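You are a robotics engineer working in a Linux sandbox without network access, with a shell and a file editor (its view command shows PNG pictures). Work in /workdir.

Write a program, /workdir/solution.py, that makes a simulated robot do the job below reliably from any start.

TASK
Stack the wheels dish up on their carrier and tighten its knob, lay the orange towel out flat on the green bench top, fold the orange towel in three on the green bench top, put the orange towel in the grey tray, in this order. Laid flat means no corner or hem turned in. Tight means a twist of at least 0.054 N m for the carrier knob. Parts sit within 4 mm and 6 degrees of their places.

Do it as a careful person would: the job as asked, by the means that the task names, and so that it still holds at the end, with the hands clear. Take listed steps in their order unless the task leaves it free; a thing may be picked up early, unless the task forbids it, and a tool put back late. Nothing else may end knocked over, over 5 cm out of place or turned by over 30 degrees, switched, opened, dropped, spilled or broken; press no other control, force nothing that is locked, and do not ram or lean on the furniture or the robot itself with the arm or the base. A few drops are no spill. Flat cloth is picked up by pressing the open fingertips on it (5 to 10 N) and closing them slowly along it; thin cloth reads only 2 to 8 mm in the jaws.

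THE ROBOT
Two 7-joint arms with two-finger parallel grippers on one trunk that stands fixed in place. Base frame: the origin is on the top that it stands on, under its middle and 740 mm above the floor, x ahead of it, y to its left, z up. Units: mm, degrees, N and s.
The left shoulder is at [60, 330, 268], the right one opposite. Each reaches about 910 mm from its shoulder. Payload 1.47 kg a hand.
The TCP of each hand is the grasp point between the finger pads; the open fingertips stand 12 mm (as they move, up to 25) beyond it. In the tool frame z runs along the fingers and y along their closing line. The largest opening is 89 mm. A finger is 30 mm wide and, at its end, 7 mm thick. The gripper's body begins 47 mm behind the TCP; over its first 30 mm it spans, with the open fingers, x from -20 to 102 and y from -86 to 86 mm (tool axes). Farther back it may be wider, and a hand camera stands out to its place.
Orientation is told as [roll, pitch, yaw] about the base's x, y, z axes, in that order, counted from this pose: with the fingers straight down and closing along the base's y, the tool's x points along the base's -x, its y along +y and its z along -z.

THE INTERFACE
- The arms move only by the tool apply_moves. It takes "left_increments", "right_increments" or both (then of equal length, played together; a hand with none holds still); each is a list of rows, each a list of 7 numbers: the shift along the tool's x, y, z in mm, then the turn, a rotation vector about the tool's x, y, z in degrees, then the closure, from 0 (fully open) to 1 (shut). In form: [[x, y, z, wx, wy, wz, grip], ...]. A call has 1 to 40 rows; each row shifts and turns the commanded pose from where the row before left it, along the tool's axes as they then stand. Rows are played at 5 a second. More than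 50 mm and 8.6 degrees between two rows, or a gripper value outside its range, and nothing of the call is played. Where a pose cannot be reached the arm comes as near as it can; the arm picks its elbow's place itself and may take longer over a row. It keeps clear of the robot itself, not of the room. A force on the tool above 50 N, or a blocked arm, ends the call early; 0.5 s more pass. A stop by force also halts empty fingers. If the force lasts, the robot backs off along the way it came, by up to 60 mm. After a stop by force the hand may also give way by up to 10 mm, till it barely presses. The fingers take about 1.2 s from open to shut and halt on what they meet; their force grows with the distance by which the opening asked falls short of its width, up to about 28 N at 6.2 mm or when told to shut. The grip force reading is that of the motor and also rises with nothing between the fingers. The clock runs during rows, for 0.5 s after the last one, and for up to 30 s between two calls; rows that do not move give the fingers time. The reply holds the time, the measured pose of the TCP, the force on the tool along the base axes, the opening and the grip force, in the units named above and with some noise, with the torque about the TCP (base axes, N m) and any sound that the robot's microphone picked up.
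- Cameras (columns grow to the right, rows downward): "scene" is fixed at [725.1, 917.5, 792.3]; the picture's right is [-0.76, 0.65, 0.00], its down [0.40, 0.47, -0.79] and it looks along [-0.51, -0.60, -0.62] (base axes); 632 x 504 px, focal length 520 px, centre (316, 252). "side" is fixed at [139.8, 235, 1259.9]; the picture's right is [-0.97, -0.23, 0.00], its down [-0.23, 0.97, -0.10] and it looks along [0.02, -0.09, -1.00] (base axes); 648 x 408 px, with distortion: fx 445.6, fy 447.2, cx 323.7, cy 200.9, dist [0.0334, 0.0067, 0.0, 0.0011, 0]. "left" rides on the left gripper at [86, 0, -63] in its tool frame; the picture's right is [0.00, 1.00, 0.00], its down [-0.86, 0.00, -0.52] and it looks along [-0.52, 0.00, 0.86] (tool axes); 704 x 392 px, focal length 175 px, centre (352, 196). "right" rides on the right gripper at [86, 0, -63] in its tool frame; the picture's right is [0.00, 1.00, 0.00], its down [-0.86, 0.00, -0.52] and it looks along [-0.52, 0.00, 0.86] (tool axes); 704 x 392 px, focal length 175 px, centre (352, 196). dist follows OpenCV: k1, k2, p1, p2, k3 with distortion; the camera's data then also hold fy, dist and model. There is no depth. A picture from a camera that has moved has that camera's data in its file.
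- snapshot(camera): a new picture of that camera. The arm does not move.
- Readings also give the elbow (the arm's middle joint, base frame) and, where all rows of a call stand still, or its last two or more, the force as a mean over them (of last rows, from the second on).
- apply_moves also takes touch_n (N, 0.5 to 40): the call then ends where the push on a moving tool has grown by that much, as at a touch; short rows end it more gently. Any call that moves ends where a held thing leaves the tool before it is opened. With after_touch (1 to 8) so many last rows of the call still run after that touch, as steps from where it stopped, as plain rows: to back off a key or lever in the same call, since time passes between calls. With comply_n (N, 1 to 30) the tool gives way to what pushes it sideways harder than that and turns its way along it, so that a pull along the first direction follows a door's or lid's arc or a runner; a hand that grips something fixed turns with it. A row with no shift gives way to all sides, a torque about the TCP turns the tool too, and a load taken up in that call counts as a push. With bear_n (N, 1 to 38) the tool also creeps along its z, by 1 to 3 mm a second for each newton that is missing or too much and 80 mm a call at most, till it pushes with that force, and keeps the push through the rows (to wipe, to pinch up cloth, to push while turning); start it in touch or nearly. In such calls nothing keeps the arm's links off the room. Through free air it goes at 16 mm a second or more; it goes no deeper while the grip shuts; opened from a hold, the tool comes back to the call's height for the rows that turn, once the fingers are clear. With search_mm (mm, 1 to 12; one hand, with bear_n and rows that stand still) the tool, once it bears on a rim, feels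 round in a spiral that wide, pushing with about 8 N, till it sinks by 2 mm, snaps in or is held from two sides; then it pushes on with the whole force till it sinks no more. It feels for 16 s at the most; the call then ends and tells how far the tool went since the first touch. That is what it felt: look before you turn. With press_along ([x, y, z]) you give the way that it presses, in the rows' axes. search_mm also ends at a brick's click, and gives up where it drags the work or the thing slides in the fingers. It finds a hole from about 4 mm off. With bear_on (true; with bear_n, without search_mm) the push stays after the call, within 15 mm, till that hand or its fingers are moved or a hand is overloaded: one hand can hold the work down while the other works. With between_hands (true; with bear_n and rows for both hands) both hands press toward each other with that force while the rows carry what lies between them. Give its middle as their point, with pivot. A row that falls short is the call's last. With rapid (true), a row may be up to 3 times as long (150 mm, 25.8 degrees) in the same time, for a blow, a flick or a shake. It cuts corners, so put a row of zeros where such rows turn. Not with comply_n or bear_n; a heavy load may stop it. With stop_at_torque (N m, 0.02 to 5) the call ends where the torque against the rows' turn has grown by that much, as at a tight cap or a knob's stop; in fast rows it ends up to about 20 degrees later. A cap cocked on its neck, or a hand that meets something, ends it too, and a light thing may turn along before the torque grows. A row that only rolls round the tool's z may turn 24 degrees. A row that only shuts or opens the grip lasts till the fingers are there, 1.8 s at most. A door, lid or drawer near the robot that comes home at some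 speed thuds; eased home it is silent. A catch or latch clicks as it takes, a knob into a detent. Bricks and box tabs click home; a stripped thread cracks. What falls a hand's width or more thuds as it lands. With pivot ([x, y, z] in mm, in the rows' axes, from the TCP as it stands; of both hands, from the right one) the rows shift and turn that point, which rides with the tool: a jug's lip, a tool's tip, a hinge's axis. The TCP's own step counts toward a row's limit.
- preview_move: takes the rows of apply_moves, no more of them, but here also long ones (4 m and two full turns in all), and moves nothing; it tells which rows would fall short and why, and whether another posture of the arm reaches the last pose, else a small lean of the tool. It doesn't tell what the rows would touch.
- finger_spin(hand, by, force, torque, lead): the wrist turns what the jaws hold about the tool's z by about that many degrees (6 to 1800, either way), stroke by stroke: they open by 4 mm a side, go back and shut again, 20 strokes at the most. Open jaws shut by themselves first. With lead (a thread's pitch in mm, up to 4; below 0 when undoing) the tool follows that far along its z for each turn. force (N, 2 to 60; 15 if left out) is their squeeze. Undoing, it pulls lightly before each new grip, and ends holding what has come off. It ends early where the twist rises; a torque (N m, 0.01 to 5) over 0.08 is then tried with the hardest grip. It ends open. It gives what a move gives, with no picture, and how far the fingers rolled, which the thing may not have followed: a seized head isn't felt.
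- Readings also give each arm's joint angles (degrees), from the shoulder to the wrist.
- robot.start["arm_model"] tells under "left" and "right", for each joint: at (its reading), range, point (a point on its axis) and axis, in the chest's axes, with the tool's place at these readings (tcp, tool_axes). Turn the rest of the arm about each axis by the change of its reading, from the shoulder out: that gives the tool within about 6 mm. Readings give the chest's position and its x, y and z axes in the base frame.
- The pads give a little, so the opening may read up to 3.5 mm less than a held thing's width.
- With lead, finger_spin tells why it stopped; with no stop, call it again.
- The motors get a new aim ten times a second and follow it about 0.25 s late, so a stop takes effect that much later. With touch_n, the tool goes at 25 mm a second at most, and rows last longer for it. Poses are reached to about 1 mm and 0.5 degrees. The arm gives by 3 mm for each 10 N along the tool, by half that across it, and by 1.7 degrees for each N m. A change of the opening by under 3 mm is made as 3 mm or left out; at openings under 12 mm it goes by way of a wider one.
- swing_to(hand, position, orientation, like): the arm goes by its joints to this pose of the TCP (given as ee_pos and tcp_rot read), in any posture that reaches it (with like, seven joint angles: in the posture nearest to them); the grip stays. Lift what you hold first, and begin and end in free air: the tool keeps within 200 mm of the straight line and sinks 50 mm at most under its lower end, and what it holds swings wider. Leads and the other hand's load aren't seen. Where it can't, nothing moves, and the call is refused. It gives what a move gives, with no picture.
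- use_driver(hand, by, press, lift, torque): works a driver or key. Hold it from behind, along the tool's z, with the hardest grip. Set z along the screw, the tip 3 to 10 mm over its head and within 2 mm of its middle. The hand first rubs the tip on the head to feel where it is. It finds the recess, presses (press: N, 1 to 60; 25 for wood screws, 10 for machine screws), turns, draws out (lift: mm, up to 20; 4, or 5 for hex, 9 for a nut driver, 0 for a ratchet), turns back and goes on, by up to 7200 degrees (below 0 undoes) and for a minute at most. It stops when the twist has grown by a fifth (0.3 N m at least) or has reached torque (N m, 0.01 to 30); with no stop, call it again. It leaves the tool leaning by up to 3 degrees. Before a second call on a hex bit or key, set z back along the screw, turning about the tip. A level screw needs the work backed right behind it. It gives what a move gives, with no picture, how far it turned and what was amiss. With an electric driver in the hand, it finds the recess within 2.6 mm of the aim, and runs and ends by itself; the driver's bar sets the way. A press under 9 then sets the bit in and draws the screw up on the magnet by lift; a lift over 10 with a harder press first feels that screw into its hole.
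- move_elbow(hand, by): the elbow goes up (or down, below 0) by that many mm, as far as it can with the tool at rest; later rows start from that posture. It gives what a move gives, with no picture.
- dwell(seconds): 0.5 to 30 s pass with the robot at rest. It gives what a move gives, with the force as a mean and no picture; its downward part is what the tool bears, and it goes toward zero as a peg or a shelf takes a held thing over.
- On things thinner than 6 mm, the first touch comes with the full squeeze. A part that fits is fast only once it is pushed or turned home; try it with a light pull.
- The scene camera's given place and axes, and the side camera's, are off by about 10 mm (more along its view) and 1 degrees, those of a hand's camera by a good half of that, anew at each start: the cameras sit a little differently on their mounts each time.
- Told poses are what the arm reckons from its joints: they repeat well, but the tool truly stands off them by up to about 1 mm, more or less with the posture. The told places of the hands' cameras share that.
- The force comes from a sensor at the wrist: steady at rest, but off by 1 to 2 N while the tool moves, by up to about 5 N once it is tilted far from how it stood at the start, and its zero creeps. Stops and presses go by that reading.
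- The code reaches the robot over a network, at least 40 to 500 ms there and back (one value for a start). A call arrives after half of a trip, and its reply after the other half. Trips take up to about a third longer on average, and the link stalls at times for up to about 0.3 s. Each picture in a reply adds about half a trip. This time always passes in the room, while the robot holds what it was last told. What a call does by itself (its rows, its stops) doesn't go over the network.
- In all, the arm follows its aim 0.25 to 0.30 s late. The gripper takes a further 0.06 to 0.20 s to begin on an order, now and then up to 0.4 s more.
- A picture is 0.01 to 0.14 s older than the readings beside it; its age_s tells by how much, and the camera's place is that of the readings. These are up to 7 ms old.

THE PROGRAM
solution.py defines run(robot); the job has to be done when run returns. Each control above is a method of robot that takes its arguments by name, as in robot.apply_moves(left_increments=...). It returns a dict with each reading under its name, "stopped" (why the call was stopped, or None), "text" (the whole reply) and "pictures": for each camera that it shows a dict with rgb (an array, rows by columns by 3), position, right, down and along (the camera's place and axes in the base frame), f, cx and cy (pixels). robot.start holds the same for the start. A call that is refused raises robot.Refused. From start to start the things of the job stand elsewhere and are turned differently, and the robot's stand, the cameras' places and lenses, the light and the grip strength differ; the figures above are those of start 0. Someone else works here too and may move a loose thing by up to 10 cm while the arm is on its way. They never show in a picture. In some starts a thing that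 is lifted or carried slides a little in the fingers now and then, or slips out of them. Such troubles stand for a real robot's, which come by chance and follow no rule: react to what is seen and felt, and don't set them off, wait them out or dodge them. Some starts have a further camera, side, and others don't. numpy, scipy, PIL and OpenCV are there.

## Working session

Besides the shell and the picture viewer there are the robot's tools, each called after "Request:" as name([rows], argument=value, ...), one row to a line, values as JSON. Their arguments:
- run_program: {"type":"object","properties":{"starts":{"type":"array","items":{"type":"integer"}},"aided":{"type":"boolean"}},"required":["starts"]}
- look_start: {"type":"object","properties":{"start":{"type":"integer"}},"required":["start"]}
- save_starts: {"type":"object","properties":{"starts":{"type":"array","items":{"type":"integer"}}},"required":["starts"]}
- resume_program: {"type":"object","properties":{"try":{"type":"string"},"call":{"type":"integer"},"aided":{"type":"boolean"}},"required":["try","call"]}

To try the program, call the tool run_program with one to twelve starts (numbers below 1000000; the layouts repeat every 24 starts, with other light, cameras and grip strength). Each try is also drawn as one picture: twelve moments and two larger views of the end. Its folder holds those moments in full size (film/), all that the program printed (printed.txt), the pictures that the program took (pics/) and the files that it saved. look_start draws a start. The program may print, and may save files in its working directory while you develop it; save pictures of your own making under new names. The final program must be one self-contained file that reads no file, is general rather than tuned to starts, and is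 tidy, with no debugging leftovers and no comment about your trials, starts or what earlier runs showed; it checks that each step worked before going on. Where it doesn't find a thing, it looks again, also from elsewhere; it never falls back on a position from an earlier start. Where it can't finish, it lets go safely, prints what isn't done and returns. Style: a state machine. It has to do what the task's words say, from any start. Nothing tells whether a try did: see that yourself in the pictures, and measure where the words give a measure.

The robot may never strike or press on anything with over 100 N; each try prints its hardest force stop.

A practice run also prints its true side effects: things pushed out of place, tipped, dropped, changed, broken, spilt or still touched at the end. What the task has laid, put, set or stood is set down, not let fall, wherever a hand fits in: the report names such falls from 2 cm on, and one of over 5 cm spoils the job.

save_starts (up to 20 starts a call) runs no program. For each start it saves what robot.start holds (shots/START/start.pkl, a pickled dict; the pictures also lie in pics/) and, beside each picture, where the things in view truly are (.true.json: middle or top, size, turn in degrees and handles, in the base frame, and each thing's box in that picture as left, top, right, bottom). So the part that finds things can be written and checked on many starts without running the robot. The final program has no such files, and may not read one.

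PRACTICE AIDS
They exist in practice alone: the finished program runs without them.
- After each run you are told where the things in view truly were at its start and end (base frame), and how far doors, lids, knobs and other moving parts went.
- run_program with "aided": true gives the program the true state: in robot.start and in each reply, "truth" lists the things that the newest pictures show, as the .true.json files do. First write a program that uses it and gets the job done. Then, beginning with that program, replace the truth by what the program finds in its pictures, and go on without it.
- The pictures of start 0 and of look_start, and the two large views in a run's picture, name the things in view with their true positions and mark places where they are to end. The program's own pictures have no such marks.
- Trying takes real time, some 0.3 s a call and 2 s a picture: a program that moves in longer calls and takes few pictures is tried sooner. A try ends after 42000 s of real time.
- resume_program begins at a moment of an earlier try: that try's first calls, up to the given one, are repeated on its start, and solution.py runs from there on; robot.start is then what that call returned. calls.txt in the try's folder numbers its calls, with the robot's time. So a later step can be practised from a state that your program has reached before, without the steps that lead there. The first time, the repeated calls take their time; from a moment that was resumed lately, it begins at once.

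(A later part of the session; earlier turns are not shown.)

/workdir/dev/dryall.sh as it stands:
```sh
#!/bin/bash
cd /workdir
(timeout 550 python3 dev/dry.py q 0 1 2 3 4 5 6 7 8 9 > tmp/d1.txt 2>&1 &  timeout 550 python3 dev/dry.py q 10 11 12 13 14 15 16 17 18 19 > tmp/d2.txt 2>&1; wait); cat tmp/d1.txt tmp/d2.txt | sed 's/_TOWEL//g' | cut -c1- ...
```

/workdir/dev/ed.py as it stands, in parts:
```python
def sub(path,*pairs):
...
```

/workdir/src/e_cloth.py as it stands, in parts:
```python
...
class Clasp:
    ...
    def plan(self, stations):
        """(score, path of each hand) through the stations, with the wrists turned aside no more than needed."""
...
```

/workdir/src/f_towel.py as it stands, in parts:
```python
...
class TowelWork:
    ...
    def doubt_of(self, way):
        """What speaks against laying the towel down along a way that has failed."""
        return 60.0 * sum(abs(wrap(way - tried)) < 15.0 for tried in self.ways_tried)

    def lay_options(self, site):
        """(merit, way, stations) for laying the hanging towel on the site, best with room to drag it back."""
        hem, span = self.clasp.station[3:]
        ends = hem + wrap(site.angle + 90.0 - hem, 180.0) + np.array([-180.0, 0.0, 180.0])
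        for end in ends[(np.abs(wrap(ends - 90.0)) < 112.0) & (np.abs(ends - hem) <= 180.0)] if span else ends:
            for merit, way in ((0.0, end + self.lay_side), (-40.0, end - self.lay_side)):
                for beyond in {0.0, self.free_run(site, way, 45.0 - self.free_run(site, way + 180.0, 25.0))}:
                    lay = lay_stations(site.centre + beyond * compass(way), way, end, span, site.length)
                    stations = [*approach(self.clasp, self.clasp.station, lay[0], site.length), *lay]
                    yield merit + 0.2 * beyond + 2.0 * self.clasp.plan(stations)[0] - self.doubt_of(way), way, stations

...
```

```bash
cd /workdir; cat src/d_wheels.py
```

```text
# ------------------------------------------------------------------------- the wheels and knob

class State(Enum):
    SURVEY = auto()
    CHECK_CARRIER = auto()
    PICK_PART = auto()
    TURN_OVER = auto()
    SET_ASIDE = auto()
    BRING_OVER_ROD = auto()
    THREAD_WHEEL = auto()
    TAKE_OFF_WHEEL = auto()
    START_KNOB = auto()
    TIGHTEN_KNOB = auto()
    CHECK_TOWEL = auto()
    LIFT_TOWEL = auto()
    REGAIN_TOWEL = auto()
    LAY_TOWEL = auto()
    SMOOTH_TOWEL = auto()
    BRUSH_CORNER = auto()
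    FOLD_TOWEL = auto()
    SCOOP_TOWEL = auto()
    STOW_TOWEL = auto()
    CHECK_TRAY = auto()
    FREE_HANDS = auto()
    DONE = auto()


# A kind of part: its size, where its middle lies in the jaws, and how wide they open round it.
Part = namedtuple("Part", "name radius height offset opening mask")
WHEEL = Part("wheel", WHEEL_RADIUS, WHEEL_HEIGHT, (-1.0, 0.0, 18.5), OPEN, View.hub_mask)
KNOB = Part("knob", KNOB_RADIUS, KNOB_HEIGHT, (0.0, 0.0, 20.0), 62.0, View.knob_mask)
Grasp = namedtuple("Grasp", "part hand tilt")

ROD_CLEARING_TILT = 22.0  # lets the rod pass the palm while the lower two wheels go down
ANY_TILT = (0.0, 11.0, -12.0, ROD_CLEARING_TILT, -25.0, 32.0)
BORE_LEVEL = ROD_TOP - 22.0  # of a wheel's underside, when the rod has passed its hollow back and meets the dish
KNOB_TORQUE = 0.08
KNOB_GRIP_LEVEL = STACK_TOP + 32.0  # keeps the fingertips off the top wheel
THREAD_TURNS = 6.3
TURNING_TILTS = np.linspace(-52.0, 33.0, 5)

# A loose part that is not upright: by how many quarter turns, and the bearing of its axis if that is known.
Toppled = namedtuple("Toppled", "part place quarters axis", defaults=(None,))


def grasp_offset(grasp):
    """Where the part's middle lies in the tool frame; a steep grasp keeps the fingertips off the bench."""
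    part, slant = grasp.part, math.radians(abs(grasp.tilt))
    deepest = (part.height / 2 - 2.5 - 15.0 * math.sin(slant)) / math.cos(slant)
    return part.offset[:2] + (max(part.offset[2], tip_length(2 * part.radius) - deepest),)


def grasp_pose(grasp, place, bottom, heading):
    """The pose(s) that hold the part level over the place, with its underside at the given height."""
    middle = at_height(place, bottom + grasp.part.height / 2)
    return pose_holding(middle, grasp_offset(grasp), heading, compass(heading) * grasp.tilt)


def quarter_turn(part, place, heading, is_lying):
    """The poses that tip a part a quarter turn about the closing line, held by the corners of the fingertips."""
    flat, slant = part.height / 2, math.radians(-TURNING_TILTS[0])
    before, after = (part.radius, flat) if is_lying else (flat, part.radius)
    to_corner = min((before - 2.5 - 3.5 * math.cos(slant)) / math.sin(slant), 15.0)
    offset = (to_corner - 15.0, 0.0, tip_length(2 * part.radius) - 3.5)
    heights = (before, *[part.radius + 12.0] * 3, after + 6.0)
    return np.stack([pose_holding(at_height(place, z), offset, heading, compass(heading) * tilt)
                     for z, tilt in zip(heights, TURNING_TILTS)])


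def attempt_key(grasp, place):
    return (grasp, *np.round(place / 40.0))


class CarrierWork:
    """The states that stack the wheels and screw the knob down."""

    def __init__(self, cell):
        self.cell, self.arms = cell, cell.arms
        self.grasp = self.picked_at = self.toppled = None
        self.attempts = Counter()  # of each grasp at each place, since the last part went on
        self.knob_is_on = self.knob_is_tight = False

    # Planning.

    def best_heading(self, grasp, place, bottoms):
        """(room, heading) for holding the part over the place at each of the heights."""
        headings = azimuth(grasp.hand, place) + HEADINGS
        present = self.arms.aim[grasp.hand][3]
        headings[np.abs(headings - present).argmin()] = np.clip(present, headings[0], headings[-1])
        poses = np.stack([grasp_pose(grasp, place, bottom, headings) for bottom in bottoms])
        blocks = self.cell.blocks(but=place)
        room = Body(grasp.hand, poses, grasp.part.opening).room(blocks).min(0)
        score = np.minimum(room, 24.0) - 0.02 * np.abs(headings - present)
        if self.cell.towel is not None:
            heap = Block(self.cell.towel, 140.0, 60.0)
            score += 0.1 * np.minimum(heap.distance(point_on(poses[0], CAMERA)) - 30.0, 0.0)
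        return room[score.argmax()], headings[score.argmax()]

    def pick_heading(self, grasp, place):
        return self.best_heading(grasp, place, (0.0, 50.0))

    def seat(self):
        return FOOT_HEIGHT + self.cell.stacked * WHEEL_HEIGHT

    def rod_heading(self, grasp):
        return self.best_heading(grasp, self.cell.carrier, (self.seat(), ROD_TOP + 20.0))

    def plan_turn(self, toppled):
        """(room, hand, heading) for turning a part over where it lies; the wrist swings best across the arm."""
        options = []
        for hand in HANDS:
            headings = azimuth(hand, toppled.place) + HEADINGS
            poses = np.concatenate([quarter_turn(toppled.part, toppled.place, headings, is_lying) for is_lying in (False, True)])
            room = Body(hand, poses, toppled.part.opening).room(self.cell.blocks(but=toppled.place)).min(0)
            room -= np.maximum(60.0 - np.abs(HEADINGS), 0.0)
            if toppled.axis is not None:
                room -= np.maximum(np.abs(wrap(headings - toppled.axis, 180.0)) - 15.0, 0.0)
            if self.cell.towel is not None:
                room = np.minimum(room, length(point_on(poses[-1], CAMERA)[:, :2] - self.cell.towel) - 120.0)
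            score = np.minimum(room, 6.0) - 0.1 * np.abs(np.abs(HEADINGS) - 105.0)
            score -= 0.02 * abs(length(toppled.place - SHOULDER[hand][:2]) - 450.0)
            options.append((score.max(), room[score.argmax()], hand, headings[score.argmax()]))
        return max(options)[1:]

    def tilts_for_rod(self):
        if self.cell.stacked == WHEEL_COUNT:
            return (0.0,)
        return (ROD_CLEARING_TILT,) if self.cell.stacked < 2 else ANY_TILT[:-1]

    def choose_spot(self):
        """A free spot where the held part can be set down, and taken up again for the rod."""
        cell, part = self.cell, self.grasp.part
        onward = max((Grasp(part, hand, tilt) for hand in HANDS for tilt in self.tilts_for_rod()),
                     key=lambda grasp: self.rod_heading(grasp)[0])
        spots = level_grid((130.0, -260.0), (471.0, 521.0), 20.0, 0.0).reshape(-1, 3)[:, :2]
        free = cell.clearance(spots)
        if cell.towel is not None:
            free = np.minimum(free, length(spots - cell.towel) - 140.0)
        reach = np.maximum(*[np.abs(length(spots - SHOULDER[grasp.hand][:2]) - 450.0) for grasp in (self.grasp, onward)])
        merit = np.minimum(free, 85.0) - 0.03 * length(spots - MID_BENCH) - 0.5 * np.maximum(reach - 190.0, 0.0)

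        def room(spot):
            turning = self.plan_turn(self.toppled._replace(place=spot, axis=None))[0] + 5.0 if self.toppled else math.inf
            return min(self.pick_heading(self.grasp, spot)[0], self.pick_heading(onward, spot)[0], turning, 10.0)

        return max(spots[np.argsort(-merit)[:15]], key=room)

    def choose_grasp(self):
        """(grasp, place, whether the part can go to the rod in that grasp)."""
        part, places = (KNOB, [self.cell.knob]) if self.cell.stacked == WHEEL_COUNT else (WHEEL, self.cell.wheels)
        grasps = [Grasp(part, hand, tilt) for hand in HANDS for tilt in ANY_TILT]
        at_rod = {grasp: self.rod_heading(grasp)[0] for grasp in grasps if grasp.tilt in self.tilts_for_rod()}
        enough = min(max(at_rod.values()) - 1.0, 6.0)
        options = []
        for grasp in grasps:
            for place in places:
                room = self.pick_heading(grasp, place)[0]
                direct = at_rod.get(grasp, -math.inf) >= enough and room >= 4.0
                score = (100.0 * direct + min(room, at_rod[grasp] if direct else room, 20.0) - 0.1 * abs(grasp.tilt)
                         - 0.01 * length(place - self.cell.carrier) - 0.005 * length(place - self.arms.aim[grasp.hand][:2])
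                         - 60.0 * max(self.attempts[attempt_key(grasp, place)] - 1, 0))
                options += [(score, grasp, place, direct)] * int(room > -12.0)
        if not options:
            raise Setback(f"the {part.name} is out of reach")
        return max(options, key=lambda option: option[0])[1:]

    # Sensing.

    def holds_part(self):
        grasp = self.grasp
        least = grasp and (grasp.part.height if self.toppled else 2 * grasp.part.radius)
        return bool(grasp) and self.arms.holds(grasp.hand) and least - 5.0 < self.arms.width(grasp.hand) < 2 * grasp.part.radius + 5.0

    def place_in_jaws(self, view):
        """The pixel in the middle of the held part's coloured face."""
        face = point_on(self.arms.pose(self.grasp.hand), np.add(grasp_offset(self.grasp), (0, 0, -10)))
        return patch_middle(self.grasp.part.mask(view), view.project(face))

    def underside(self):
        return point_on(self.arms.pose(self.grasp.hand), grasp_offset(self.grasp))[2] - self.grasp.part.height / 2

    def lower_to(self, bottom, step, force):
        hand = self.grasp.hand
        drop = self.underside() - bottom + self.arms.aim[hand][2] - self.arms.pose(hand)[2]
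        return self.arms.move(hand, raised(self.arms.aim[hand], -drop), step=step, touch_n=force)

    def find_rod(self, level):
        """Dab the part down at places round the aim until it sinks past this level, with the rod in its bore."""
        hand, tip_level = self.grasp.hand, level
        over = raised(self.arms.aim[hand], max(level + 5.0 - self.underside(), 1.0))
        near, far = compass(np.arange(0.0, 720.0, 144.0)), compass(np.arange(30.0, 360.0, 45.0))
        for offset in [(0.0, 0.0), *(1.3 * near), *(2.4 * far), (0.0, 0.0)]:
            self.arms.move(hand, shifted(over, offset))
            touched = self.lower_to(level - 9.0, 1.5, 5.0)
            print("DEV dab", self.underside().round(1))
            if not self.holds_part() or self.grasp.part is KNOB and not touched:
                return False
            if self.underside() < tip_level - 2.5:
                return True
            tip_level = np.clip(self.underside(), tip_level, level + 2.0)
        return False

    def let_go(self, rise):
        hand, opening = self.grasp.hand, min(2 * self.grasp.part.radius + 22.0, OPEN)
        self.arms.move(hand, self.arms.aim[hand], raised(self.arms.aim[hand], rise), opening=opening, step=25.0)

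    # States.

    def check_carrier(self):
        cell = self.cell
        view = cell.look_down_on([cell.carrier], 205.0, hands=[self.grasp.hand] if self.grasp else HANDS)
        if not cell.see_carrier(view):
            raise Setback("the carrier is not where it was")
        self.knob_is_on = any(ring_share(view, view.knob_mask(), cell.carrier, 10.0, STACK_TOP + KNOB_HEIGHT + rise) > 0.7
                              for rise in (0.0, 8.0)) and cell.stacked == WHEEL_COUNT
        if self.knob_is_on:
            return State.CHECK_TOWEL if self.knob_is_tight else State.TIGHTEN_KNOB
        cell.stacked, self.knob_is_tight = count_stack(view, cell.carrier), False
        if cell.stacked < WHEEL_COUNT and not cell.wheels:
            raise Setback("no loose wheel is in view")
        if cell.stacked == WHEEL_COUNT and cell.knob is None:
            raise Setback("the knob is not in view")
        return State.PICK_PART

    def pick_part(self):
        cell, arms = self.cell, self.arms
        grasp, place, direct = self.choose_grasp()
        part, hand = grasp.part, grasp.hand
        heading = self.pick_heading(grasp, place)[1]
        self.attempts[attempt_key(grasp, place)] += 1
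        cell.go({hand: grasp_pose(grasp, place, 42.0, heading)}, opening=part.opening)
        seen, quarters = (cell.see_wheel if part is WHEEL else cell.see_knob)(hand, place)
        if length(seen - place) > 9.0:
            return State.PICK_PART
        axis = self.toppled.axis if self.toppled and quarters == 1 else None
        self.toppled = Toppled(part, seen, quarters, axis) if quarters else None
        if self.toppled and (part is WHEEL or grasp.tilt == 0.0) and self.plan_turn(self.toppled)[0] > 0.0:
            return State.TURN_OVER
        self.grasp, pose = grasp, grasp_pose(grasp, seen, 0.0, heading)
        arms.settle(hand, raised(pose, 24.0))
        if arms.move(hand, raised(arms.aim[hand], -24.0), step=5.0, touch_n=4.0):
            arms.move(hand, raised(pose, 42.0))
            return State.PICK_PART
        arms.grip(hand, 0.0)
        if not self.holds_part():
            self.let_go(42.0)
            return State.PICK_PART
        self.picked_at = self.place_in_jaws(cell.look(hand))
        cell.forget(seen)
        arms.move(hand, raised(pose, 50.0), step=20.0)
        return State.BRING_OVER_ROD if direct and not self.toppled else State.SET_ASIDE

    def turn_over(self):
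        """Tip a toppled part on by quarter turns, setting it down between the open jaws after each."""
        arms, (part, place, quarters, _) = self.arms, self.toppled
        _, hand, heading = self.plan_turn(self.toppled)
        self.grasp, self.toppled = Grasp(part, hand, 0.0), None
        turns = [quarter_turn(part, place, heading, is_lying) for is_lying in (False, True)[-quarters:]]
        print("DEV turn", hand, round(heading - azimuth(hand, place)), quarters, place.round())
        self.cell.go({hand: raised(turns[0][0], 45.0)}, opening=part.opening)
        self.attempts.clear()
        for poses in turns:
            arms.settle(hand, raised(poses[0], 30.0 if poses is turns[0] else 8.0))
            arms.move(hand, raised(arms.aim[hand], poses[0][2] - arms.pose(hand)[2]), step=4.0, touch_n=4.0)
            arms.grip(hand, 0.0)
            print("DEV turn width", arms.width(hand))
            if not self.holds_part():
                self.toppled = Toppled(part, place, 1, heading + 90.0)
                break
            if arms.move(hand, raised(poses[0], 12.0), *poses[1:], step=10.0, turn=6.0):
                break
            arms.move(hand, raised(poses[-1], -9.0), step=1.5, touch_n=3.0)
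            arms.move(hand, arms.aim[hand], raised(poses[2], -6.0), opening=2 * part.radius + 14.0)
        arms.move(hand, arms.aim[hand], raised(arms.aim[hand], 50.0), opening=part.opening, step=25.0)
        return State.CHECK_CARRIER

    def set_aside(self):
        """Set the part down, to take it up anew."""
        if not self.holds_part():
            raise Setback(f"the {self.grasp.part.name} slipped out")
        cell, grasp, spot = self.cell, self.grasp, self.choose_spot()
        cell.go({grasp.hand: grasp_pose(grasp, spot, 45.0, self.pick_heading(grasp, spot)[1])}, load=grasp.part.radius)
        self.lower_to(12.0, 5.0, 6.0)
        self.lower_to(-8.0, 2.0, 3.0)
        self.let_go(60.0)
        if grasp.part is WHEEL:
            cell.wheels.append(spot)
        else:
            cell.knob = spot
        self.toppled = None
        return State.CHECK_CARRIER

    def bring_over_rod(self):
        if not self.holds_part():
            raise Setback(f"the {self.grasp.part.name} slipped out")
        cell, grasp = self.cell, self.grasp
        expected, heading = cell.carrier, self.rod_heading(grasp)[1]
        cell.go({grasp.hand: grasp_pose(grasp, expected, ROD_TOP + 24.0, heading)}, load=grasp.part.radius)
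        view = cell.look(grasp.hand)
        slid = length(self.place_in_jaws(view) - self.picked_at)
        print("DEV slid", slid, self.picked_at)
        if slid > 3.0 + 0.5 * len(self.attempts) ** 1.5 or not cell.see_carrier(view):
            return State.SET_ASIDE
        if length(cell.carrier - expected) > 9.0:
            return State.BRING_OVER_ROD
        self.arms.settle(grasp.hand, grasp_pose(grasp, cell.carrier, ROD_TOP + 5.0, heading))
        return State.THREAD_WHEEL if grasp.part is WHEEL else State.START_KNOB

    def thread_wheel(self):
        """Lower the wheel down the rod, and push only with the rod in its bore. It is let go a hair above
        its seat, since a tyre that is pressed on the stack may spring askew."""
        cell, arms, hand, seat = self.cell, self.arms, self.grasp.hand, self.seat()
        over_rod = arms.aim[hand][2] + 19.0
        is_on = not self.lower_to(BORE_LEVEL - 9.0, 3.0, 4.0) or self.holds_part() and self.find_rod(BORE_LEVEL)
        for force in (10.0, 14.0, 18.0, 22.0):
            if is_on and self.holds_part() and self.underside() > seat + 8.0:
                self.lower_to(seat + 5.0, 5.0, force)
        if is_on and self.holds_part() and self.lower_to(seat + 2.5, 1.5, 4.0):
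            arms.move(hand, raised(arms.aim[hand], 2.0))
        if not self.holds_part():
            self.let_go(over_rod - arms.aim[hand][2])
            raise Setback("the wheel slipped out")
        print("DEV seat", round(self.underside() - seat, 1))
        if not is_on or self.underside() > seat + 12.0:
            arms.move(hand, raised(arms.aim[hand], over_rod - arms.aim[hand][2]), step=10.0)
            return State.SET_ASIDE
        self.let_go(over_rod - arms.aim[hand][2])
        self.attempts.clear()
        view = cell.look(hand)
        if cell.see_carrier(view) and hangs_askew(view, cell.carrier, cell.stacked + 1):
            return State.TAKE_OFF_WHEEL
        return State.CHECK_CARRIER

    def take_off_wheel(self):
        """Draw the wheel that hangs askew off the rod again."""
        arms, hand = self.arms, self.grasp.hand
        over_rod = arms.aim[hand]
        arms.grip(hand, WHEEL.opening)
        self.lower_to(self.seat() + 6.0, 5.0, 4.0)
        arms.grip(hand, 0.0)
        arms.move(hand, over_rod, step=5.0)
        return State.SET_ASIDE

    def start_knob(self):
        """Set the knob on the rod and run it most of the way down, in long strokes of the wrist."""
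        arms, hand = self.arms, self.grasp.hand
        last, first = self.stroke_range(hand, arms.aim[hand])
        self.roll_to(first, arms.aim[hand][2])
        if not self.find_rod(ROD_TOP):
            arms.move(hand, raised(arms.aim[hand], 32.0))
            return State.SET_ASIDE
        to_turn = 360.0 * (THREAD_TURNS - 0.5)
        while True:
            stroke = min(first - last, to_turn)
            to_turn -= stroke
            stopped = self.roll_to(first - stroke, arms.aim[hand][2] - THREAD_PITCH * stroke / 360.0,
                                   stop_at_torque=2.0 * KNOB_TORQUE)
            arms.grip(hand, 2 * KNOB_RADIUS + 15.0)
            if stopped or min(stroke, to_turn) < 45.0:
                return State.TIGHTEN_KNOB
            self.roll_to(first, max(arms.aim[hand][2], KNOB_GRIP_LEVEL))
            arms.grip(hand, 0.0)
            if not self.holds_part():
                self.let_go(40.0)
                raise Setback("the knob came off the rod")

    def tighten_knob(self):
        cell, arms = self.cell, self.arms
        self.grasp = self.grasp if self.grasp and self.grasp.part is KNOB else max(
            (Grasp(KNOB, hand, 0.0) for hand in HANDS), key=lambda grasp: self.rod_heading(grasp)[0])
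        hand = self.grasp.hand
        if length(arms.aim[hand][:2] - cell.carrier) > 4.0 or self.underside() > ROD_TOP + 10.0:
            over = grasp_pose(self.grasp, cell.carrier, ROD_TOP + 30.0, self.rod_heading(self.grasp)[1])
            cell.go({hand: over}, opening=KNOB.opening)
            arms.settle(hand, over)
            self.lower_to(STACK_TOP + 3.0, 5.0, 4.0)
        self.roll_to(np.mean(self.stroke_range(hand, arms.aim[hand])), KNOB_GRIP_LEVEL)
        reply = cell.robot.finger_spin(hand=hand, by=900, force=15, torque=KNOB_TORQUE, lead=THREAD_PITCH)
        arms.take_over(reply, hand)
        self.knob_is_tight = "twist" in (reply["stopped"] or "")
        self.let_go(40.0)
        return State.CHECK_CARRIER

    def stroke_range(self, hand, pose):
        """The least and greatest heading to which the upright hand can roll freely at this pose."""
        turns = np.arange(-360.0, 361.0, 6.0)
        poses = np.tile(pose, (len(turns), 1))
        poses[:, 3] += turns
        room = Body(hand, poses, 2 * KNOB_RADIUS + 15.0).room(self.cell.blocks(but=self.cell.carrier))
        barred = turns[room < min(room[len(turns) // 2] - 10.0, 8.0)]
        return pose[3] + barred[barred < 0].max() + 6.0, pose[3] + barred[barred > 0].min() - 6.0

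    def roll_to(self, heading, z, **options):
        pose = self.arms.aim[self.grasp.hand].copy()
        pose[2:4] = z, heading
        return self.arms.move(self.grasp.hand, pose, turn=23.0, rapid=True, **options)
```

```bash
cd /workdir; cp tmp/d1.txt tmp/n1.txt; cp tmp/d2.txt tmp/n2.txt; mv src src_new; cp -r tmp/src_033 src; bash dev/dryall.sh > tmp/old.txt 2>&1; rm -r src; mv src_new src; cat tmp/n1.txt tmp/n2.txt | sed 's/_TOWEL//g' > tmp/new.txt; paste -d'|' <(sed -E 's/^([0-9]+) .*(same|flip)(.*) S(left|right).*/\1\3/' tmp/old.txt) <(sed -E 's/^([0-9]+) .*(same|flip)(.*) S(left|right).*/\1\3/' tmp/new.txt) | column -t -s'|'
```

```text
bash: column: command not found
```

```bash
cd /workdir; ls src; paste -d'|' <(sed -E 's/^([0-9]+) .*(same|flip)(.*) S(left|right).*/\1\3/' tmp/old.txt) <(sed -E 's/^([0-9]+) .*(same|flip)(.*) S(left|right).*/\1\3/' tmp/new.txt) | awk -F'|' '{printf "%-50s %s\n",$1,$2}'
```

```text
a_core.py
b_vision.py
c_cell.py
d_wheels.py
e_cloth.py
f_towel.py
z_run.py
0 -0.9 [223@10] D40/-7 F10/0/204 0.0               0 -0.9 [223@10] D40/-7 F10/0/204 0.0
1 -3.2 [222@-40] D15/-10 F-40/-4/204 0.0           1 -3.2 [222@-40] D15/-10 F-40/-4/204 0.0
2 -1.5 [240@40] D35/-8 F220/-10/214 -2.1           2 -1.5 [240@40] D35/-8 F220/-10/214 -2.1
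3 -0.6 [233@80] D45/0 F80/0/204 0.0                3 -0.6 [227@80] D45/0 F80/0/204 0.0
4 -3.6 [232@35] D45/-3 F35/-20/213 -2.8            4 -2.7 [232@35] D45/-3 F35/-20/213 -2.8
5 -2.0 [226@50] D30/-3 F50/-10/212 -1.3            5 -2.0 [226@50] D30/-3 F50/-10/212 -1.3
6 -1.3 [221@40] D45/0 F220/-13/213 -2.7            6 -2.0 [229@40] D45/0 F220/-13/213 -2.7
7 -3.5 [232@0] D35/0 F0/0/205 0.0                  7 -3.5 [232@0] D35/0 F0/0/205 0.0
8 -4.2 [231@0] D35/0 F0/0/205 0.0                  8 -4.2 [231@0] D35/0 F0/0/205 0.0
9 -3.8 [221@0] D35/0 F0/0/203 0.0                  9 -3.8 [221@0] D35/0 F0/0/203 0.0
10 -3.3 [222@40] D45/0 F220/-10/213 -3.0           10 -3.3 [222@40] D45/0 F220/-10/213 -3.0
11 -6.0 [221@-25] D45/0 F-25/-13/214 -1.0          11 -4.0 [215@40] D0/-4 F40/-4/205 0.0
12 -0.2 [0@-65] D45/-3 F115/-1/205 -0.1            12 -3.1 [227@65] D45/-4 F65/-4/205 0.0
13 -1.9 [246@-40] D35/0 F-40/-10/213 -0.9          13 -1.9 [246@-40] D35/0 F-40/-10/213 -0.9
14 -2.4 [226@-45] D0/-4 F-45/-4/205 0.0            14 -2.4 [226@-45] D0/-4 F-45/-4/205 0.0
15 -0.5 [241@0] D40/-6 F0/0/204 0.0                15 -0.5 [241@0] D40/-6 F0/0/204 0.0
16 -5.3 [223@0] D10/0 F180/-6/213 -2.3             16 -5.3 [223@0] D10/0 F180/-6/213 -2.3
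17 -4.5 [226@5] D45/-3 F185/-1/204 -1.2            17 -4.5 [226@5] D45/-3 F185/-1/204 -1.2
18 -4.1 [231@5] D45/-16 F5/-13/213 -0.5            18 -4.1 [231@5] D45/-16 F5/-13/213 -0.5
19 -11.1 [222@-35] D45/0 F-35/-19/212 -1.8         19 -11.1 [222@-35] D45/0 F-35/-19/212 -1.8
```

```bash
cd /workdir; python3 - <<'EOF'
import sys; sys.path.insert(0,'dev')
from ed import sub
sub('f_towel.py',
 "                    yield merit + 0.2 * beyond + 2.0 * self.clasp.plan(stations)[0] - self.doubt_of(way), way, stations",
 "                    ease = self.clasp.plan(stations)[0]\n"
 "                    yield merit + 0.2 * beyond + ease + 2.0 * min(ease + 8.0, 0.0) - self.doubt_of(way), way, stations")
EOF
timeout 500 python3 dev/dry.py q 11 12 16 19 4 | sed 's/_TOWEL//g' | cut -c1-130 & OMP_NUM_THREADS=1 python3 dev/walls.py | cut -c1-120; wait; dev/build.sh dev
```

```text
192/186 CHECK_T up-gap 104 ahead 219 lean 17 | gap 81 el 0 site [325.  55. -80. 270.] carry -0.1   11s
196/195 CHECK_T up-gap 16 ahead 150 lean 38 | gap 46 el 2 site [315. 140. -35. 175.] carry -3.2   7s
220/150 CHECK_T up-gap 19 ahead 144 lean 43 | gap 52 el 3 site [310. 145. -35. 175.] carry -5.6   7s
202/326 CHECK_T up-gap 17 ahead 131 lean 43 | gap 33 el 5 site [255. 120.  25. 234.] carry -6.4   9s
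203/181 CHECK_T up-gap 16 ahead 161 lean 49 | gap 30 el 3 site [ 245. -170.  -40.  189.] carry -2.4   7s
203/737 CHECK_T up-gap 17 ahead 187 lean 36 | gap 55 el 1 site [310. -90.  40. 153.] carry -2.1   10s
207/163 CHECK_T up-gap 17 ahead 140 lean 24 | gap 41 el 5 site [310. -10.   0. 225.] carry -0.4   8s
208/267 CHECK_T up-gap 67 ahead 205 lean 17 | gap 49 el 0 site [345. 385.  -5. 304.] carry -1.1   18s
208/280 CHECK_T up-gap 23 ahead 200 lean 17 | gap 18 el 0 site [345. 385.  -5. 304.] carry -1.7   13s
208/337 CHECK_T up-gap 32 ahead 122 lean 54 | gap 45 el 6 site [330. -85.   0. 209.] carry -11.4   9s
211/233 CHECK_T up-gap 19 ahead 144 lean 43 | gap 37 el 4 site [ 270. -115.  -25.  215.] carry -6.4   13s
211/250 CHECK_T up-gap 23 ahead 173 lean 43 | gap 34 el 0 site [ 270. -115.  -25.  214.] carry -8.4   10s
217/175 CHECK_T up-gap 16 ahead 129 lean 48 | gap 48 el 3 site [315.  85. -45. 225.] carry -3.1   7s
206/262 CHECK_T up-gap 17 ahead 190 lean 24 | gap 44 el 0 site [310.  85. -45. 225.] carry -1.0   5s
220/172 CHECK_T up-gap 18 ahead 153 lean 27 | gap 71 el 0 site [310. 145.  55. 280.] carry -3.4   17s
220/341 CHECK_T up-gap 18 ahead 199 lean 34 | gap 38 el 0 site [310. 145. -35. 231.] carry -1.7   7s
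227/271 CHECK_T up-gap 18 ahead 164 lean 49 | gap 31 el 2 site [ 245. -170.  -40.  180.] carry -2.4   7s
11 DONE 9 calls 52 elbows 2 t 117 cpu 21 -6.2 same -4.0 [215@40] D0/-4 F40/-4/205 0.0 Sright -50 0 [ -1. -22.] -0.8 -0.1 -0.1 {'sw
12 DONE 10 calls 72 elbows 6 t 148 cpu 27 -4.3 same -3.1 [227@65] D45/-4 F65/-4/205 0.0 Sright -25 0 [-1. 15.] 0.0 0.0 0.0 {'swing
16 DONE 9 calls 56 elbows 3 t 113 cpu 11 -0.2 same -5.3 [223@0] D10/0 F180/-6/213 -2.3 Sleft -90 0 [ -5. 184.] 0.0 -1.2 -2.4 {'swi
19 DONE 10 calls 86 elbows 11 t 156 cpu 15 -1.2 same -11.1 [222@-35] D45/0 F-35/-19/212 -1.8 Sright 55 0 [-1.  5.] 0.0 -0.0 -0.5 {
4 DONE 10 calls 77 elbows 6 t 158 cpu 15 -2.5 same -3.6 [232@35] D45/-3 F35/-20/213 -2.8 Sright 125 0 [ -2. 185.] 0.0 0.0 -3.3 {'s
2470 solution.py
```

Request:
run_program(starts=[240,242,243,245,246,248,249,250,253,256,244,251], aided=true)

```text
start 240: the program ran to its end; ended at 820 s after 395 calls; force stops 0; side effects: none; picture: runs/034_start240/film.png
truly, at the start (base frame, mm): wheel carrier middle [357.0, 259.0, 64.0], turned -33.0 degrees; dish wheel middle [477.0, 326.0, 13.0], turned -72.0 degrees; dish wheel middle [444.0, 480.0, 13.0], turned -39.0 degrees; dish wheel middle [180.0, 527.0, 13.0], turned -99.0 degrees; dish wheel middle [217.0, 365.0, 13.0], turned -43.0 degrees; carrier knob middle [368.0, 480.0, 9.0], turned 125.0 degrees; orange towel middle [328.0, -2.0, 16.0], its own corners [[314.0, -66.0, 1.0], [235.0, -38.0, 1.0], [436.0, 109.0, 1.0], [444.0, -60.0, 22.0]], 34% lying open; green bench top top [180.0, 80.0, 0.0], turned 90.0 degrees; grey tray top [319.0, -248.0, 4.0], turned 117.0 degrees; grey tray middle [319.0, -248.0, 13.0], turned 117.0 degrees
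truly, at the end (base frame, mm): wheel carrier middle [356.0, 258.0, 64.0], turned -53.0 degrees; dish wheel middle [356.0, 257.0, 27.0], turned -103.0 degrees; dish wheel middle [356.0, 257.0, 79.0], turned -59.0 degrees; dish wheel middle [356.0, 257.0, 105.0], turned -118.0 degrees; dish wheel middle [356.0, 257.0, 53.0], turned -63.0 degrees; carrier knob middle [356.0, 258.0, 126.0], turned -95.0 degrees; orange towel middle [321.0, -249.0, 7.0], its own corners [[460.0, -237.0, 5.0], [236.0, -354.0, 5.0], [187.0, -256.0, 15.0], [392.0, -151.0, 18.0]], 34% lying open; green bench top top [180.0, 80.0, 0.0], turned 90.0 degrees; grey tray top [319.0, -248.0, 4.0], turned 117.0 degrees

start 242: the program ran to its end; ended at 605 s after 289 calls; force stops 0; side effects: none; picture: runs/034_start242/film.png
truly, at the start (base frame, mm): wheel carrier middle [387.0, -47.0, 64.0], turned 82.0 degrees; dish wheel middle [108.0, -89.0, 13.0], turned -41.0 degrees; dish wheel middle [446.0, 171.0, 13.0], turned -5.0 degrees; dish wheel middle [131.0, 227.0, 13.0], turned -3.0 degrees; dish wheel middle [239.0, 14.0, 13.0], turned -43.0 degrees; carrier knob middle [147.0, 54.0, 9.0], turned 6.0 degrees; orange towel middle [294.0, -280.0, 18.0], its own corners [[283.0, -377.0, 1.0], [204.0, -323.0, 1.0], [411.0, -152.0, 1.0], [433.0, -330.0, 1.0]], 37% lying open; green bench top top [180.0, -220.0, 0.0], turned 90.0 degrees; grey tray top [219.0, -614.0, 4.0], turned 71.0 degrees; grey tray middle [219.0, -614.0, 13.0], turned 71.0 degrees
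truly, at the end (base frame, mm): wheel carrier middle [387.0, -47.0, 64.0], turned 54.0 degrees; dish wheel middle [387.0, -48.0, 79.0], turned -29.0 degrees; dish wheel middle [387.0, -48.0, 53.0], turned -34.0 degrees; dish wheel middle [387.0, -48.0, 105.0], turned -30.0 degrees; dish wheel middle [387.0, -48.0, 27.0], turned -105.0 degrees; carrier knob middle [387.0, -47.0, 126.0], turned -158.0 degrees; orange towel middle [227.0, -607.0, 11.0], its own corners [[329.0, -684.0, 5.0], [87.0, -622.0, 5.0], [143.0, -521.0, 24.0], [356.0, -620.0, 5.0]], 33% lying open; green bench top top [180.0, -220.0, 0.0], turned 90.0 degrees; grey tray top [219.0, -614.0, 4.0], turned 71.0 degrees; grey tray middle [219.0, -614.0, 13.0], turned 71.0 degrees

start 243: the program ran to its end; ended at 538 s after 267 calls; force stops 0; side effects: none; picture: runs/034_start243/film.png
truly, at the start (base frame, mm): wheel carrier middle [136.0, 75.0, 64.0], turned 125.0 degrees; dish wheel middle [290.0, -54.0, 13.0], turned -165.0 degrees; dish wheel middle [440.0, 162.0, 13.0], turned 128.0 degrees; dish wheel middle [336.0, 91.0, 13.0], turned -127.0 degrees; dish wheel middle [218.0, 235.0, 13.0], turned -35.0 degrees; carrier knob middle [103.0, -84.0, 9.0], turned 60.0 degrees; orange towel middle [332.0, -292.0, 14.0], its own corners [[269.0, -350.0, 1.0], [234.0, -283.0, 1.0], [490.0, -277.0, 3.0], [382.0, -424.0, 1.0]], 42% lying open; green bench top top [180.0, -220.0, 0.0], turned 90.0 degrees; grey tray top [286.0, -557.0, 4.0], turned 69.0 degrees; grey tray middle [286.0, -557.0, 13.0], turned 69.0 degrees
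truly, at the end (base frame, mm): wheel carrier middle [136.0, 76.0, 64.0], turned 111.0 degrees; dish wheel middle [135.0, 76.0, 79.0], turned -163.0 degrees; dish wheel middle [135.0, 76.0, 105.0], turned 115.0 degrees; dish wheel middle [135.0, 76.0, 53.0], turned -140.0 degrees; dish wheel middle [136.0, 76.0, 27.0], turned -33.0 degrees; carrier knob middle [136.0, 76.0, 126.0], turned -156.0 degrees; orange towel middle [310.0, -561.0, 9.0], its own corners [[414.0, -647.0, 7.0], [177.0, -562.0, 21.0], [202.0, -470.0, 9.0], [442.0, -552.0, 5.0]], 34% lying open; green bench top top [180.0, -220.0, 0.0], turned 90.0 degrees; grey tray top [302.0, -566.0, 4.0], turned 69.0 degrees; grey tray middle [302.0, -566.0, 13.0], turned 69.0 degrees

start 245: the program ran to its end; ended at 1137 s after 510 calls; force stops 0; side effects: none; picture: runs/034_start245/film.png
truly, at the start (base frame, mm): wheel carrier middle [421.0, 409.0, 64.0], turned -72.0 degrees; dish wheel middle [337.0, 256.0, 13.0], turned 129.0 degrees; dish wheel middle [221.0, 279.0, 13.0], turned 64.0 degrees; dish wheel middle [182.0, 510.0, 13.0], turned 72.0 degrees; dish wheel middle [312.0, 375.0, 13.0], turned -167.0 degrees; carrier knob middle [88.0, 449.0, 9.0], turned -161.0 degrees; orange towel middle [314.0, 24.0, 16.0], its own corners [[259.0, -72.0, 1.0], [225.0, 41.0, 1.0], [433.0, 25.0, 2.0], [372.0, -93.0, 12.0]], 36% lying open; green bench top top [180.0, 80.0, 0.0], turned 90.0 degrees; grey tray top [326.0, -213.0, 4.0], turned 78.0 degrees; grey tray middle [326.0, -213.0, 13.0], turned 78.0 degrees
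truly, at the end (base frame, mm): wheel carrier middle [422.0, 408.0, 64.0], turned -82.0 degrees; dish wheel middle [422.0, 408.0, 53.0], turned 126.0 degrees; dish wheel middle [422.0, 408.0, 105.0], turned 49.0 degrees; dish wheel middle [422.0, 408.0, 79.0], turned 62.0 degrees; dish wheel middle [422.0, 408.0, 27.0], turned -177.0 degrees; carrier knob middle [422.0, 408.0, 126.0], turned -21.0 degrees; orange towel middle [348.0, -208.0, 10.0], its own corners [[219.0, -155.0, 5.0], [473.0, -177.0, 5.0], [450.0, -288.0, 21.0], [223.0, -241.0, 27.0]], 33% lying open; green bench top top [180.0, 80.0, 0.0], turned 90.0 degrees; grey tray top [341.0, -212.0, 4.0], turned 79.0 degrees

start 246: the program ran to its end; ended at 498 s after 248 calls; force stops 1, the hardest at 59 N; side effects: none; picture: runs/034_start246/film.png
truly, at the start (base frame, mm): wheel carrier middle [316.0, -64.0, 64.0], turned 119.0 degrees; dish wheel middle [203.0, -95.0, 13.0], turned -18.0 degrees; dish wheel middle [483.0, 16.0, 13.0], turned -170.0 degrees; dish wheel middle [454.0, 152.0, 13.0], turned 39.0 degrees; dish wheel middle [293.0, 79.0, 13.0], turned 39.0 degrees; carrier knob middle [249.0, 165.0, 9.0], turned -73.0 degrees; orange towel middle [316.0, -301.0, 17.0], its own corners [[248.0, -391.0, 1.0], [211.0, -280.0, 1.0], [451.0, -271.0, 3.0], [395.0, -421.0, 1.0]], 40% lying open; green bench top top [180.0, -220.0, 0.0], turned 90.0 degrees; grey tray top [223.0, -555.0, 4.0], turned 104.0 degrees; grey tray middle [223.0, -555.0, 13.0], turned 104.0 degrees
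truly, at the end (base frame, mm): wheel carrier middle [315.0, -63.0, 64.0], turned 107.0 degrees; dish wheel middle [314.0, -63.0, 27.0], turned -30.0 degrees; dish wheel middle [314.0, -63.0, 79.0], turned 173.0 degrees; dish wheel middle [314.0, -63.0, 105.0], turned 28.0 degrees; dish wheel middle [314.0, -62.0, 53.0], turned 26.0 degrees; carrier knob middle [315.0, -63.0, 126.0], turned 144.0 degrees; orange towel middle [212.0, -561.0, 8.0], its own corners [[86.0, -537.0, 17.0], [295.0, -465.0, 6.0], [351.0, -576.0, 5.0], [112.0, -642.0, 5.0]], 34% lying open; green bench top top [180.0, -220.0, 0.0], turned 90.0 degrees; grey tray top [208.0, -565.0, 4.0], turned 104.0 degrees; grey tray middle [208.0, -565.0, 13.0], turned 104.0 degrees

start 248: the program ran to its end; ended at 556 s after 266 calls; force stops 0; side effects: none; picture: runs/034_start248/film.png
truly, at the start (base frame, mm): wheel carrier middle [385.0, 269.0, 64.0], turned 102.0 degrees; dish wheel middle [173.0, 243.0, 13.0], turned -146.0 degrees; dish wheel middle [397.0, 411.0, 13.0], turned -78.0 degrees; dish wheel middle [203.0, 357.0, 13.0], turned 71.0 degrees; dish wheel middle [274.0, 103.0, 13.0], turned -97.0 degrees; carrier knob middle [153.0, 171.0, 9.0], turned -180.0 degrees; orange towel middle [339.0, -73.0, 14.0], its own corners [[258.0, -155.0, 4.0], [234.0, -62.0, 1.0], [480.0, -51.0, 1.0], [414.0, -189.0, 1.0]], 43% lying open; green bench top top [180.0, -20.0, 0.0], turned 90.0 degrees; grey tray top [332.0, -366.0, 4.0], turned 82.0 degrees; grey tray middle [332.0, -366.0, 13.0], turned 82.0 degrees
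truly, at the end (base frame, mm): wheel carrier middle [385.0, 268.0, 64.0], turned 96.0 degrees; dish wheel middle [385.0, 268.0, 105.0], turned -153.0 degrees; dish wheel middle [385.0, 268.0, 27.0], turned -85.0 degrees; dish wheel middle [386.0, 268.0, 79.0], turned 65.0 degrees; dish wheel middle [385.0, 268.0, 53.0], turned -103.0 degrees; carrier knob middle [385.0, 268.0, 126.0], turned 85.0 degrees; orange towel middle [320.0, -369.0, 9.0], its own corners [[436.0, -442.0, 5.0], [193.0, -396.0, 5.0], [197.0, -307.0, 5.0], [446.0, -323.0, 5.0]], 33% lying open; green bench top top [180.0, -20.0, 0.0], turned 90.0 degrees; grey tray top [332.0, -366.0, 4.0], turned 82.0 degrees; grey tray middle [332.0, -366.0, 13.0], turned 82.0 degrees

start 249: the program ran to its end; ended at 576 s after 293 calls; force stops 0; side effects: none; picture: runs/034_start249/film.png
truly, at the start (base frame, mm): wheel carrier middle [344.0, 340.0, 64.0], turned -38.0 degrees; dish wheel middle [314.0, 104.0, 13.0], turned -18.0 degrees; dish wheel middle [501.0, 162.0, 13.0], turned -23.0 degrees; dish wheel middle [461.0, 73.0, 13.0], turned 79.0 degrees; dish wheel middle [215.0, 207.0, 13.0], turned 64.0 degrees; carrier knob middle [248.0, 19.0, 9.0], turned 81.0 degrees; orange towel middle [301.0, -174.0, 16.0], its own corners [[257.0, -247.0, 1.0], [229.0, -150.0, 1.0], [427.0, -162.0, 1.0], [375.0, -291.0, 1.0]], 37% lying open; green bench top top [180.0, -120.0, 0.0], turned 90.0 degrees; grey tray top [303.0, -460.0, 4.0], turned 77.0 degrees; grey tray middle [303.0, -460.0, 13.0], turned 77.0 degrees
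truly, at the end (base frame, mm): wheel carrier middle [344.0, 340.0, 64.0], turned -50.0 degrees; dish wheel middle [345.0, 340.0, 79.0], turned -29.0 degrees; dish wheel middle [345.0, 340.0, 53.0], turned -34.0 degrees; dish wheel middle [345.0, 340.0, 105.0], turned 67.0 degrees; dish wheel middle [345.0, 341.0, 27.0], turned 64.0 degrees; carrier knob middle [344.0, 340.0, 126.0], turned -49.0 degrees; orange towel middle [284.0, -441.0, 10.0], its own corners [[411.0, -505.0, 20.0], [176.0, -494.0, 27.0], [157.0, -426.0, 17.0], [395.0, -397.0, 5.0]], 33% lying open; green bench top top [180.0, -120.0, 0.0], turned 90.0 degrees; grey tray top [303.0, -460.0, 4.0], turned 77.0 degrees; grey tray middle [303.0, -460.0, 13.0], turned 77.0 degrees

start 250: the program ran to its end; ended at 497 s after 230 calls; force stops 0; side effects: none; picture: runs/034_start250/film.png
truly, at the start (base frame, mm): wheel carrier middle [314.0, -74.0, 64.0], turned 18.0 degrees; dish wheel middle [460.0, -14.0, 13.0], turned -151.0 degrees; dish wheel middle [161.0, 174.0, 13.0], turned -10.0 degrees; dish wheel middle [311.0, 78.0, 13.0], turned -50.0 degrees; dish wheel middle [83.0, 80.0, 13.0], turned 122.0 degrees; carrier knob middle [406.0, 182.0, 9.0], turned -40.0 degrees; orange towel middle [340.0, -302.0, 17.0], its own corners [[316.0, -372.0, 1.0], [247.0, -277.0, 1.0], [495.0, -272.0, 1.0], [403.0, -429.0, 14.0]], 36% lying open; green bench top top [180.0, -220.0, 0.0], turned 90.0 degrees; grey tray top [308.0, -615.0, 4.0], turned 111.0 degrees; grey tray middle [308.0, -615.0, 13.0], turned 111.0 degrees
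truly, at the end (base frame, mm): wheel carrier middle [312.0, -75.0, 64.0], turned -8.0 degrees; dish wheel middle [312.0, -75.0, 53.0], turned -177.0 degrees; dish wheel middle [312.0, -76.0, 79.0], turned -34.0 degrees; dish wheel middle [312.0, -75.0, 27.0], turned -77.0 degrees; dish wheel middle [312.0, -75.0, 105.0], turned 98.0 degrees; carrier knob middle [312.0, -75.0, 126.0], turned 17.0 degrees; orange towel middle [305.0, -632.0, 9.0], its own corners [[172.0, -618.0, 7.0], [408.0, -546.0, 5.0], [445.0, -637.0, 8.0], [211.0, -718.0, 5.0]], 32% lying open; green bench top top [180.0, -220.0, 0.0], turned 90.0 degrees; grey tray top [306.0, -617.0, 4.0], turned 111.0 degrees; grey tray middle [306.0, -617.0, 13.0], turned 111.0 degrees

start 253: the program ran to its end; ended at 662 s after 358 calls; force stops 0; side effects: none; picture: runs/034_start253/film.png
truly, at the start (base frame, mm): wheel carrier middle [464.0, 24.0, 64.0], turned -158.0 degrees; dish wheel middle [441.0, 208.0, 13.0], turned -109.0 degrees; dish wheel middle [149.0, 162.0, 13.0], turned 136.0 degrees; dish wheel middle [165.0, -70.0, 13.0], turned -64.0 degrees; dish wheel middle [280.0, 218.0, 13.0], turned -10.0 degrees; carrier knob middle [306.0, 1.0, 9.0], turned -109.0 degrees; orange towel middle [285.0, -279.0, 18.0], its own corners [[206.0, -377.0, 1.0], [206.0, -268.0, 1.0], [430.0, -231.0, 2.0], [366.0, -371.0, 2.0]], 34% lying open; green bench top top [180.0, -220.0, 0.0], turned 90.0 degrees; grey tray top [334.0, -504.0, 4.0], turned 79.0 degrees; grey tray middle [334.0, -504.0, 13.0], turned 79.0 degrees
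truly, at the end (base frame, mm): wheel carrier middle [464.0, 24.0, 64.0], turned -166.0 degrees; dish wheel middle [465.0, 25.0, 27.0], turned -117.0 degrees; dish wheel middle [465.0, 25.0, 105.0], turned 129.0 degrees; dish wheel middle [465.0, 24.0, 79.0], turned -71.0 degrees; dish wheel middle [465.0, 25.0, 53.0], turned -18.0 degrees; carrier knob middle [464.0, 24.0, 126.0], turned 77.0 degrees; orange towel middle [351.0, -499.0, 9.0], its own corners [[442.0, -576.0, 5.0], [211.0, -479.0, 5.0], [244.0, -427.0, 17.0], [485.0, -475.0, 13.0]], 35% lying open; green bench top top [180.0, -220.0, 0.0], turned 90.0 degrees; grey tray top [356.0, -511.0, 4.0], turned 79.0 degrees; grey tray middle [356.0, -511.0, 13.0], turned 79.0 degrees

start 256: the program ran to its end; ended at 1192 s after 516 calls; force stops 0; side effects: none; picture: runs/034_start256/film.png
truly, at the start (base frame, mm): wheel carrier middle [274.0, 118.0, 64.0], turned 174.0 degrees; dish wheel middle [376.0, 146.0, 13.0], turned 117.0 degrees; dish wheel middle [111.0, 148.0, 13.0], turned 115.0 degrees; dish wheel middle [391.0, 258.0, 13.0], turned 171.0 degrees; dish wheel middle [235.0, 271.0, 13.0], turned 29.0 degrees; carrier knob middle [305.0, 295.0, 9.0], turned -177.0 degrees; orange towel middle [272.0, -52.0, 18.0], its own corners [[221.0, -162.0, 23.0], [183.0, -71.0, 1.0], [388.0, 66.0, 1.0], [327.0, -77.0, 3.0]], 38% lying open; green bench top top [180.0, -20.0, 0.0], turned 90.0 degrees; grey tray top [336.0, -381.0, 4.0], turned 94.0 degrees; grey tray middle [336.0, -381.0, 13.0], turned 94.0 degrees
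truly, at the end (base frame, mm): wheel carrier middle [272.0, 118.0, 64.0], turned 158.0 degrees; dish wheel middle [271.0, 119.0, 27.0], turned 133.0 degrees; dish wheel middle [271.0, 118.0, 105.0], turned 102.0 degrees; dish wheel middle [271.0, 118.0, 79.0], turned 152.0 degrees; dish wheel middle [272.0, 118.0, 53.0], turned 4.0 degrees; carrier knob middle [272.0, 118.0, 126.0], turned -21.0 degrees; orange towel middle [331.0, -397.0, 10.0], its own corners [[451.0, -448.0, 22.0], [210.0, -447.0, 5.0], [226.0, -338.0, 5.0], [465.0, -362.0, 5.0]], 32% lying open; green bench top top [180.0, -20.0, 0.0], turned 90.0 degrees; grey tray top [336.0, -381.0, 4.0], turned 94.0 degrees; grey tray middle [336.0, -381.0, 13.0], turned 94.0 degrees

start 244: the program ran to its end; ended at 833 s after 477 calls; force stops 0; side effects: none; picture: runs/034_start244/film.png
truly, at the start (base frame, mm): wheel carrier middle [255.0, -54.0, 64.0], turned 163.0 degrees; dish wheel middle [375.0, -88.0, 13.0], turned 176.0 degrees; dish wheel middle [414.0, 238.0, 13.0], turned 67.0 degrees; dish wheel middle [114.0, -20.0, 13.0], turned 115.0 degrees; dish wheel middle [382.0, 45.0, 13.0], turned 124.0 degrees; carrier knob middle [497.0, 39.0, 9.0], turned 114.0 degrees; orange towel middle [309.0, -283.0, 18.0], its own corners [[263.0, -345.0, 1.0], [210.0, -261.0, 1.0], [409.0, -270.0, 1.0], [319.0, -315.0, 6.0]], 30% lying open; green bench top top [180.0, -220.0, 0.0], turned 90.0 degrees; grey tray top [194.0, -545.0, 4.0], turned 95.0 degrees; grey tray middle [194.0, -545.0, 13.0], turned 95.0 degrees
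truly, at the end (base frame, mm): wheel carrier middle [253.0, -53.0, 64.0], turned 163.0 degrees; dish wheel middle [277.0, -65.0, 42.0], turned -110.0 degrees; dish wheel middle [414.0, 238.0, 13.0], turned 67.0 degrees; dish wheel middle [270.0, 82.0, 13.0], turned 32.0 degrees; dish wheel middle [255.0, -54.0, 76.0], turned -171.0 degrees; carrier knob middle [497.0, 39.0, 9.0], turned 114.0 degrees; orange towel middle [309.0, -283.0, 18.0], its own corners [[263.0, -345.0, 1.0], [210.0, -261.0, 1.0], [409.0, -270.0, 1.0], [319.0, -315.0, 6.0]], 30% lying open; green bench top top [180.0, -220.0, 0.0], turned 90.0 degrees; grey tray top [194.0, -545.0, 4.0], turned 95.0 degrees; grey tray middle [194.0, -545.0, 13.0], turned 95.0 degrees

start 251: the program ran to its end; ended at 545 s after 298 calls; force stops 0; side effects: none; picture: runs/034_start251/film.png
truly, at the start (base frame, mm): wheel carrier middle [249.0, 117.0, 64.0], turned 16.0 degrees; dish wheel middle [402.0, -63.0, 13.0], turned -66.0 degrees; dish wheel middle [501.0, -50.0, 13.0], turned -68.0 degrees; dish wheel middle [407.0, 137.0, 13.0], turned -153.0 degrees; dish wheel middle [153.0, -79.0, 13.0], turned -120.0 degrees; carrier knob middle [401.0, 17.0, 9.0], turned 52.0 degrees; orange towel middle [350.0, -312.0, 13.0], its own corners [[299.0, -372.0, 1.0], [263.0, -274.0, 1.0], [523.0, -273.0, 1.0], [393.0, -444.0, 1.0]], 44% lying open; green bench top top [180.0, -220.0, 0.0], turned 90.0 degrees; grey tray top [220.0, -606.0, 4.0], turned 68.0 degrees; grey tray middle [220.0, -606.0, 13.0], turned 68.0 degrees
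truly, at the end (base frame, mm): wheel carrier middle [249.0, 116.0, 64.0], turned -8.0 degrees; dish wheel middle [249.0, 115.0, 79.0], turned -90.0 degrees; dish wheel middle [249.0, 115.0, 105.0], turned -93.0 degrees; dish wheel middle [248.0, 115.0, 27.0], turned -177.0 degrees; dish wheel middle [249.0, 115.0, 53.0], turned -144.0 degrees; carrier knob middle [249.0, 116.0, 126.0], turned -102.0 degrees; orange towel middle [218.0, -608.0, 8.0], its own corners [[125.0, -496.0, 5.0], [358.0, -602.0, 5.0], [323.0, -694.0, 12.0], [80.0, -639.0, 6.0]], 39% lying open; green bench top top [180.0, -220.0, 0.0], turned 90.0 degrees; grey tray top [220.0, -606.0, 4.0], turned 68.0 degrees; grey tray middle [220.0, -606.0, 13.0], turned 68.0 degrees
```

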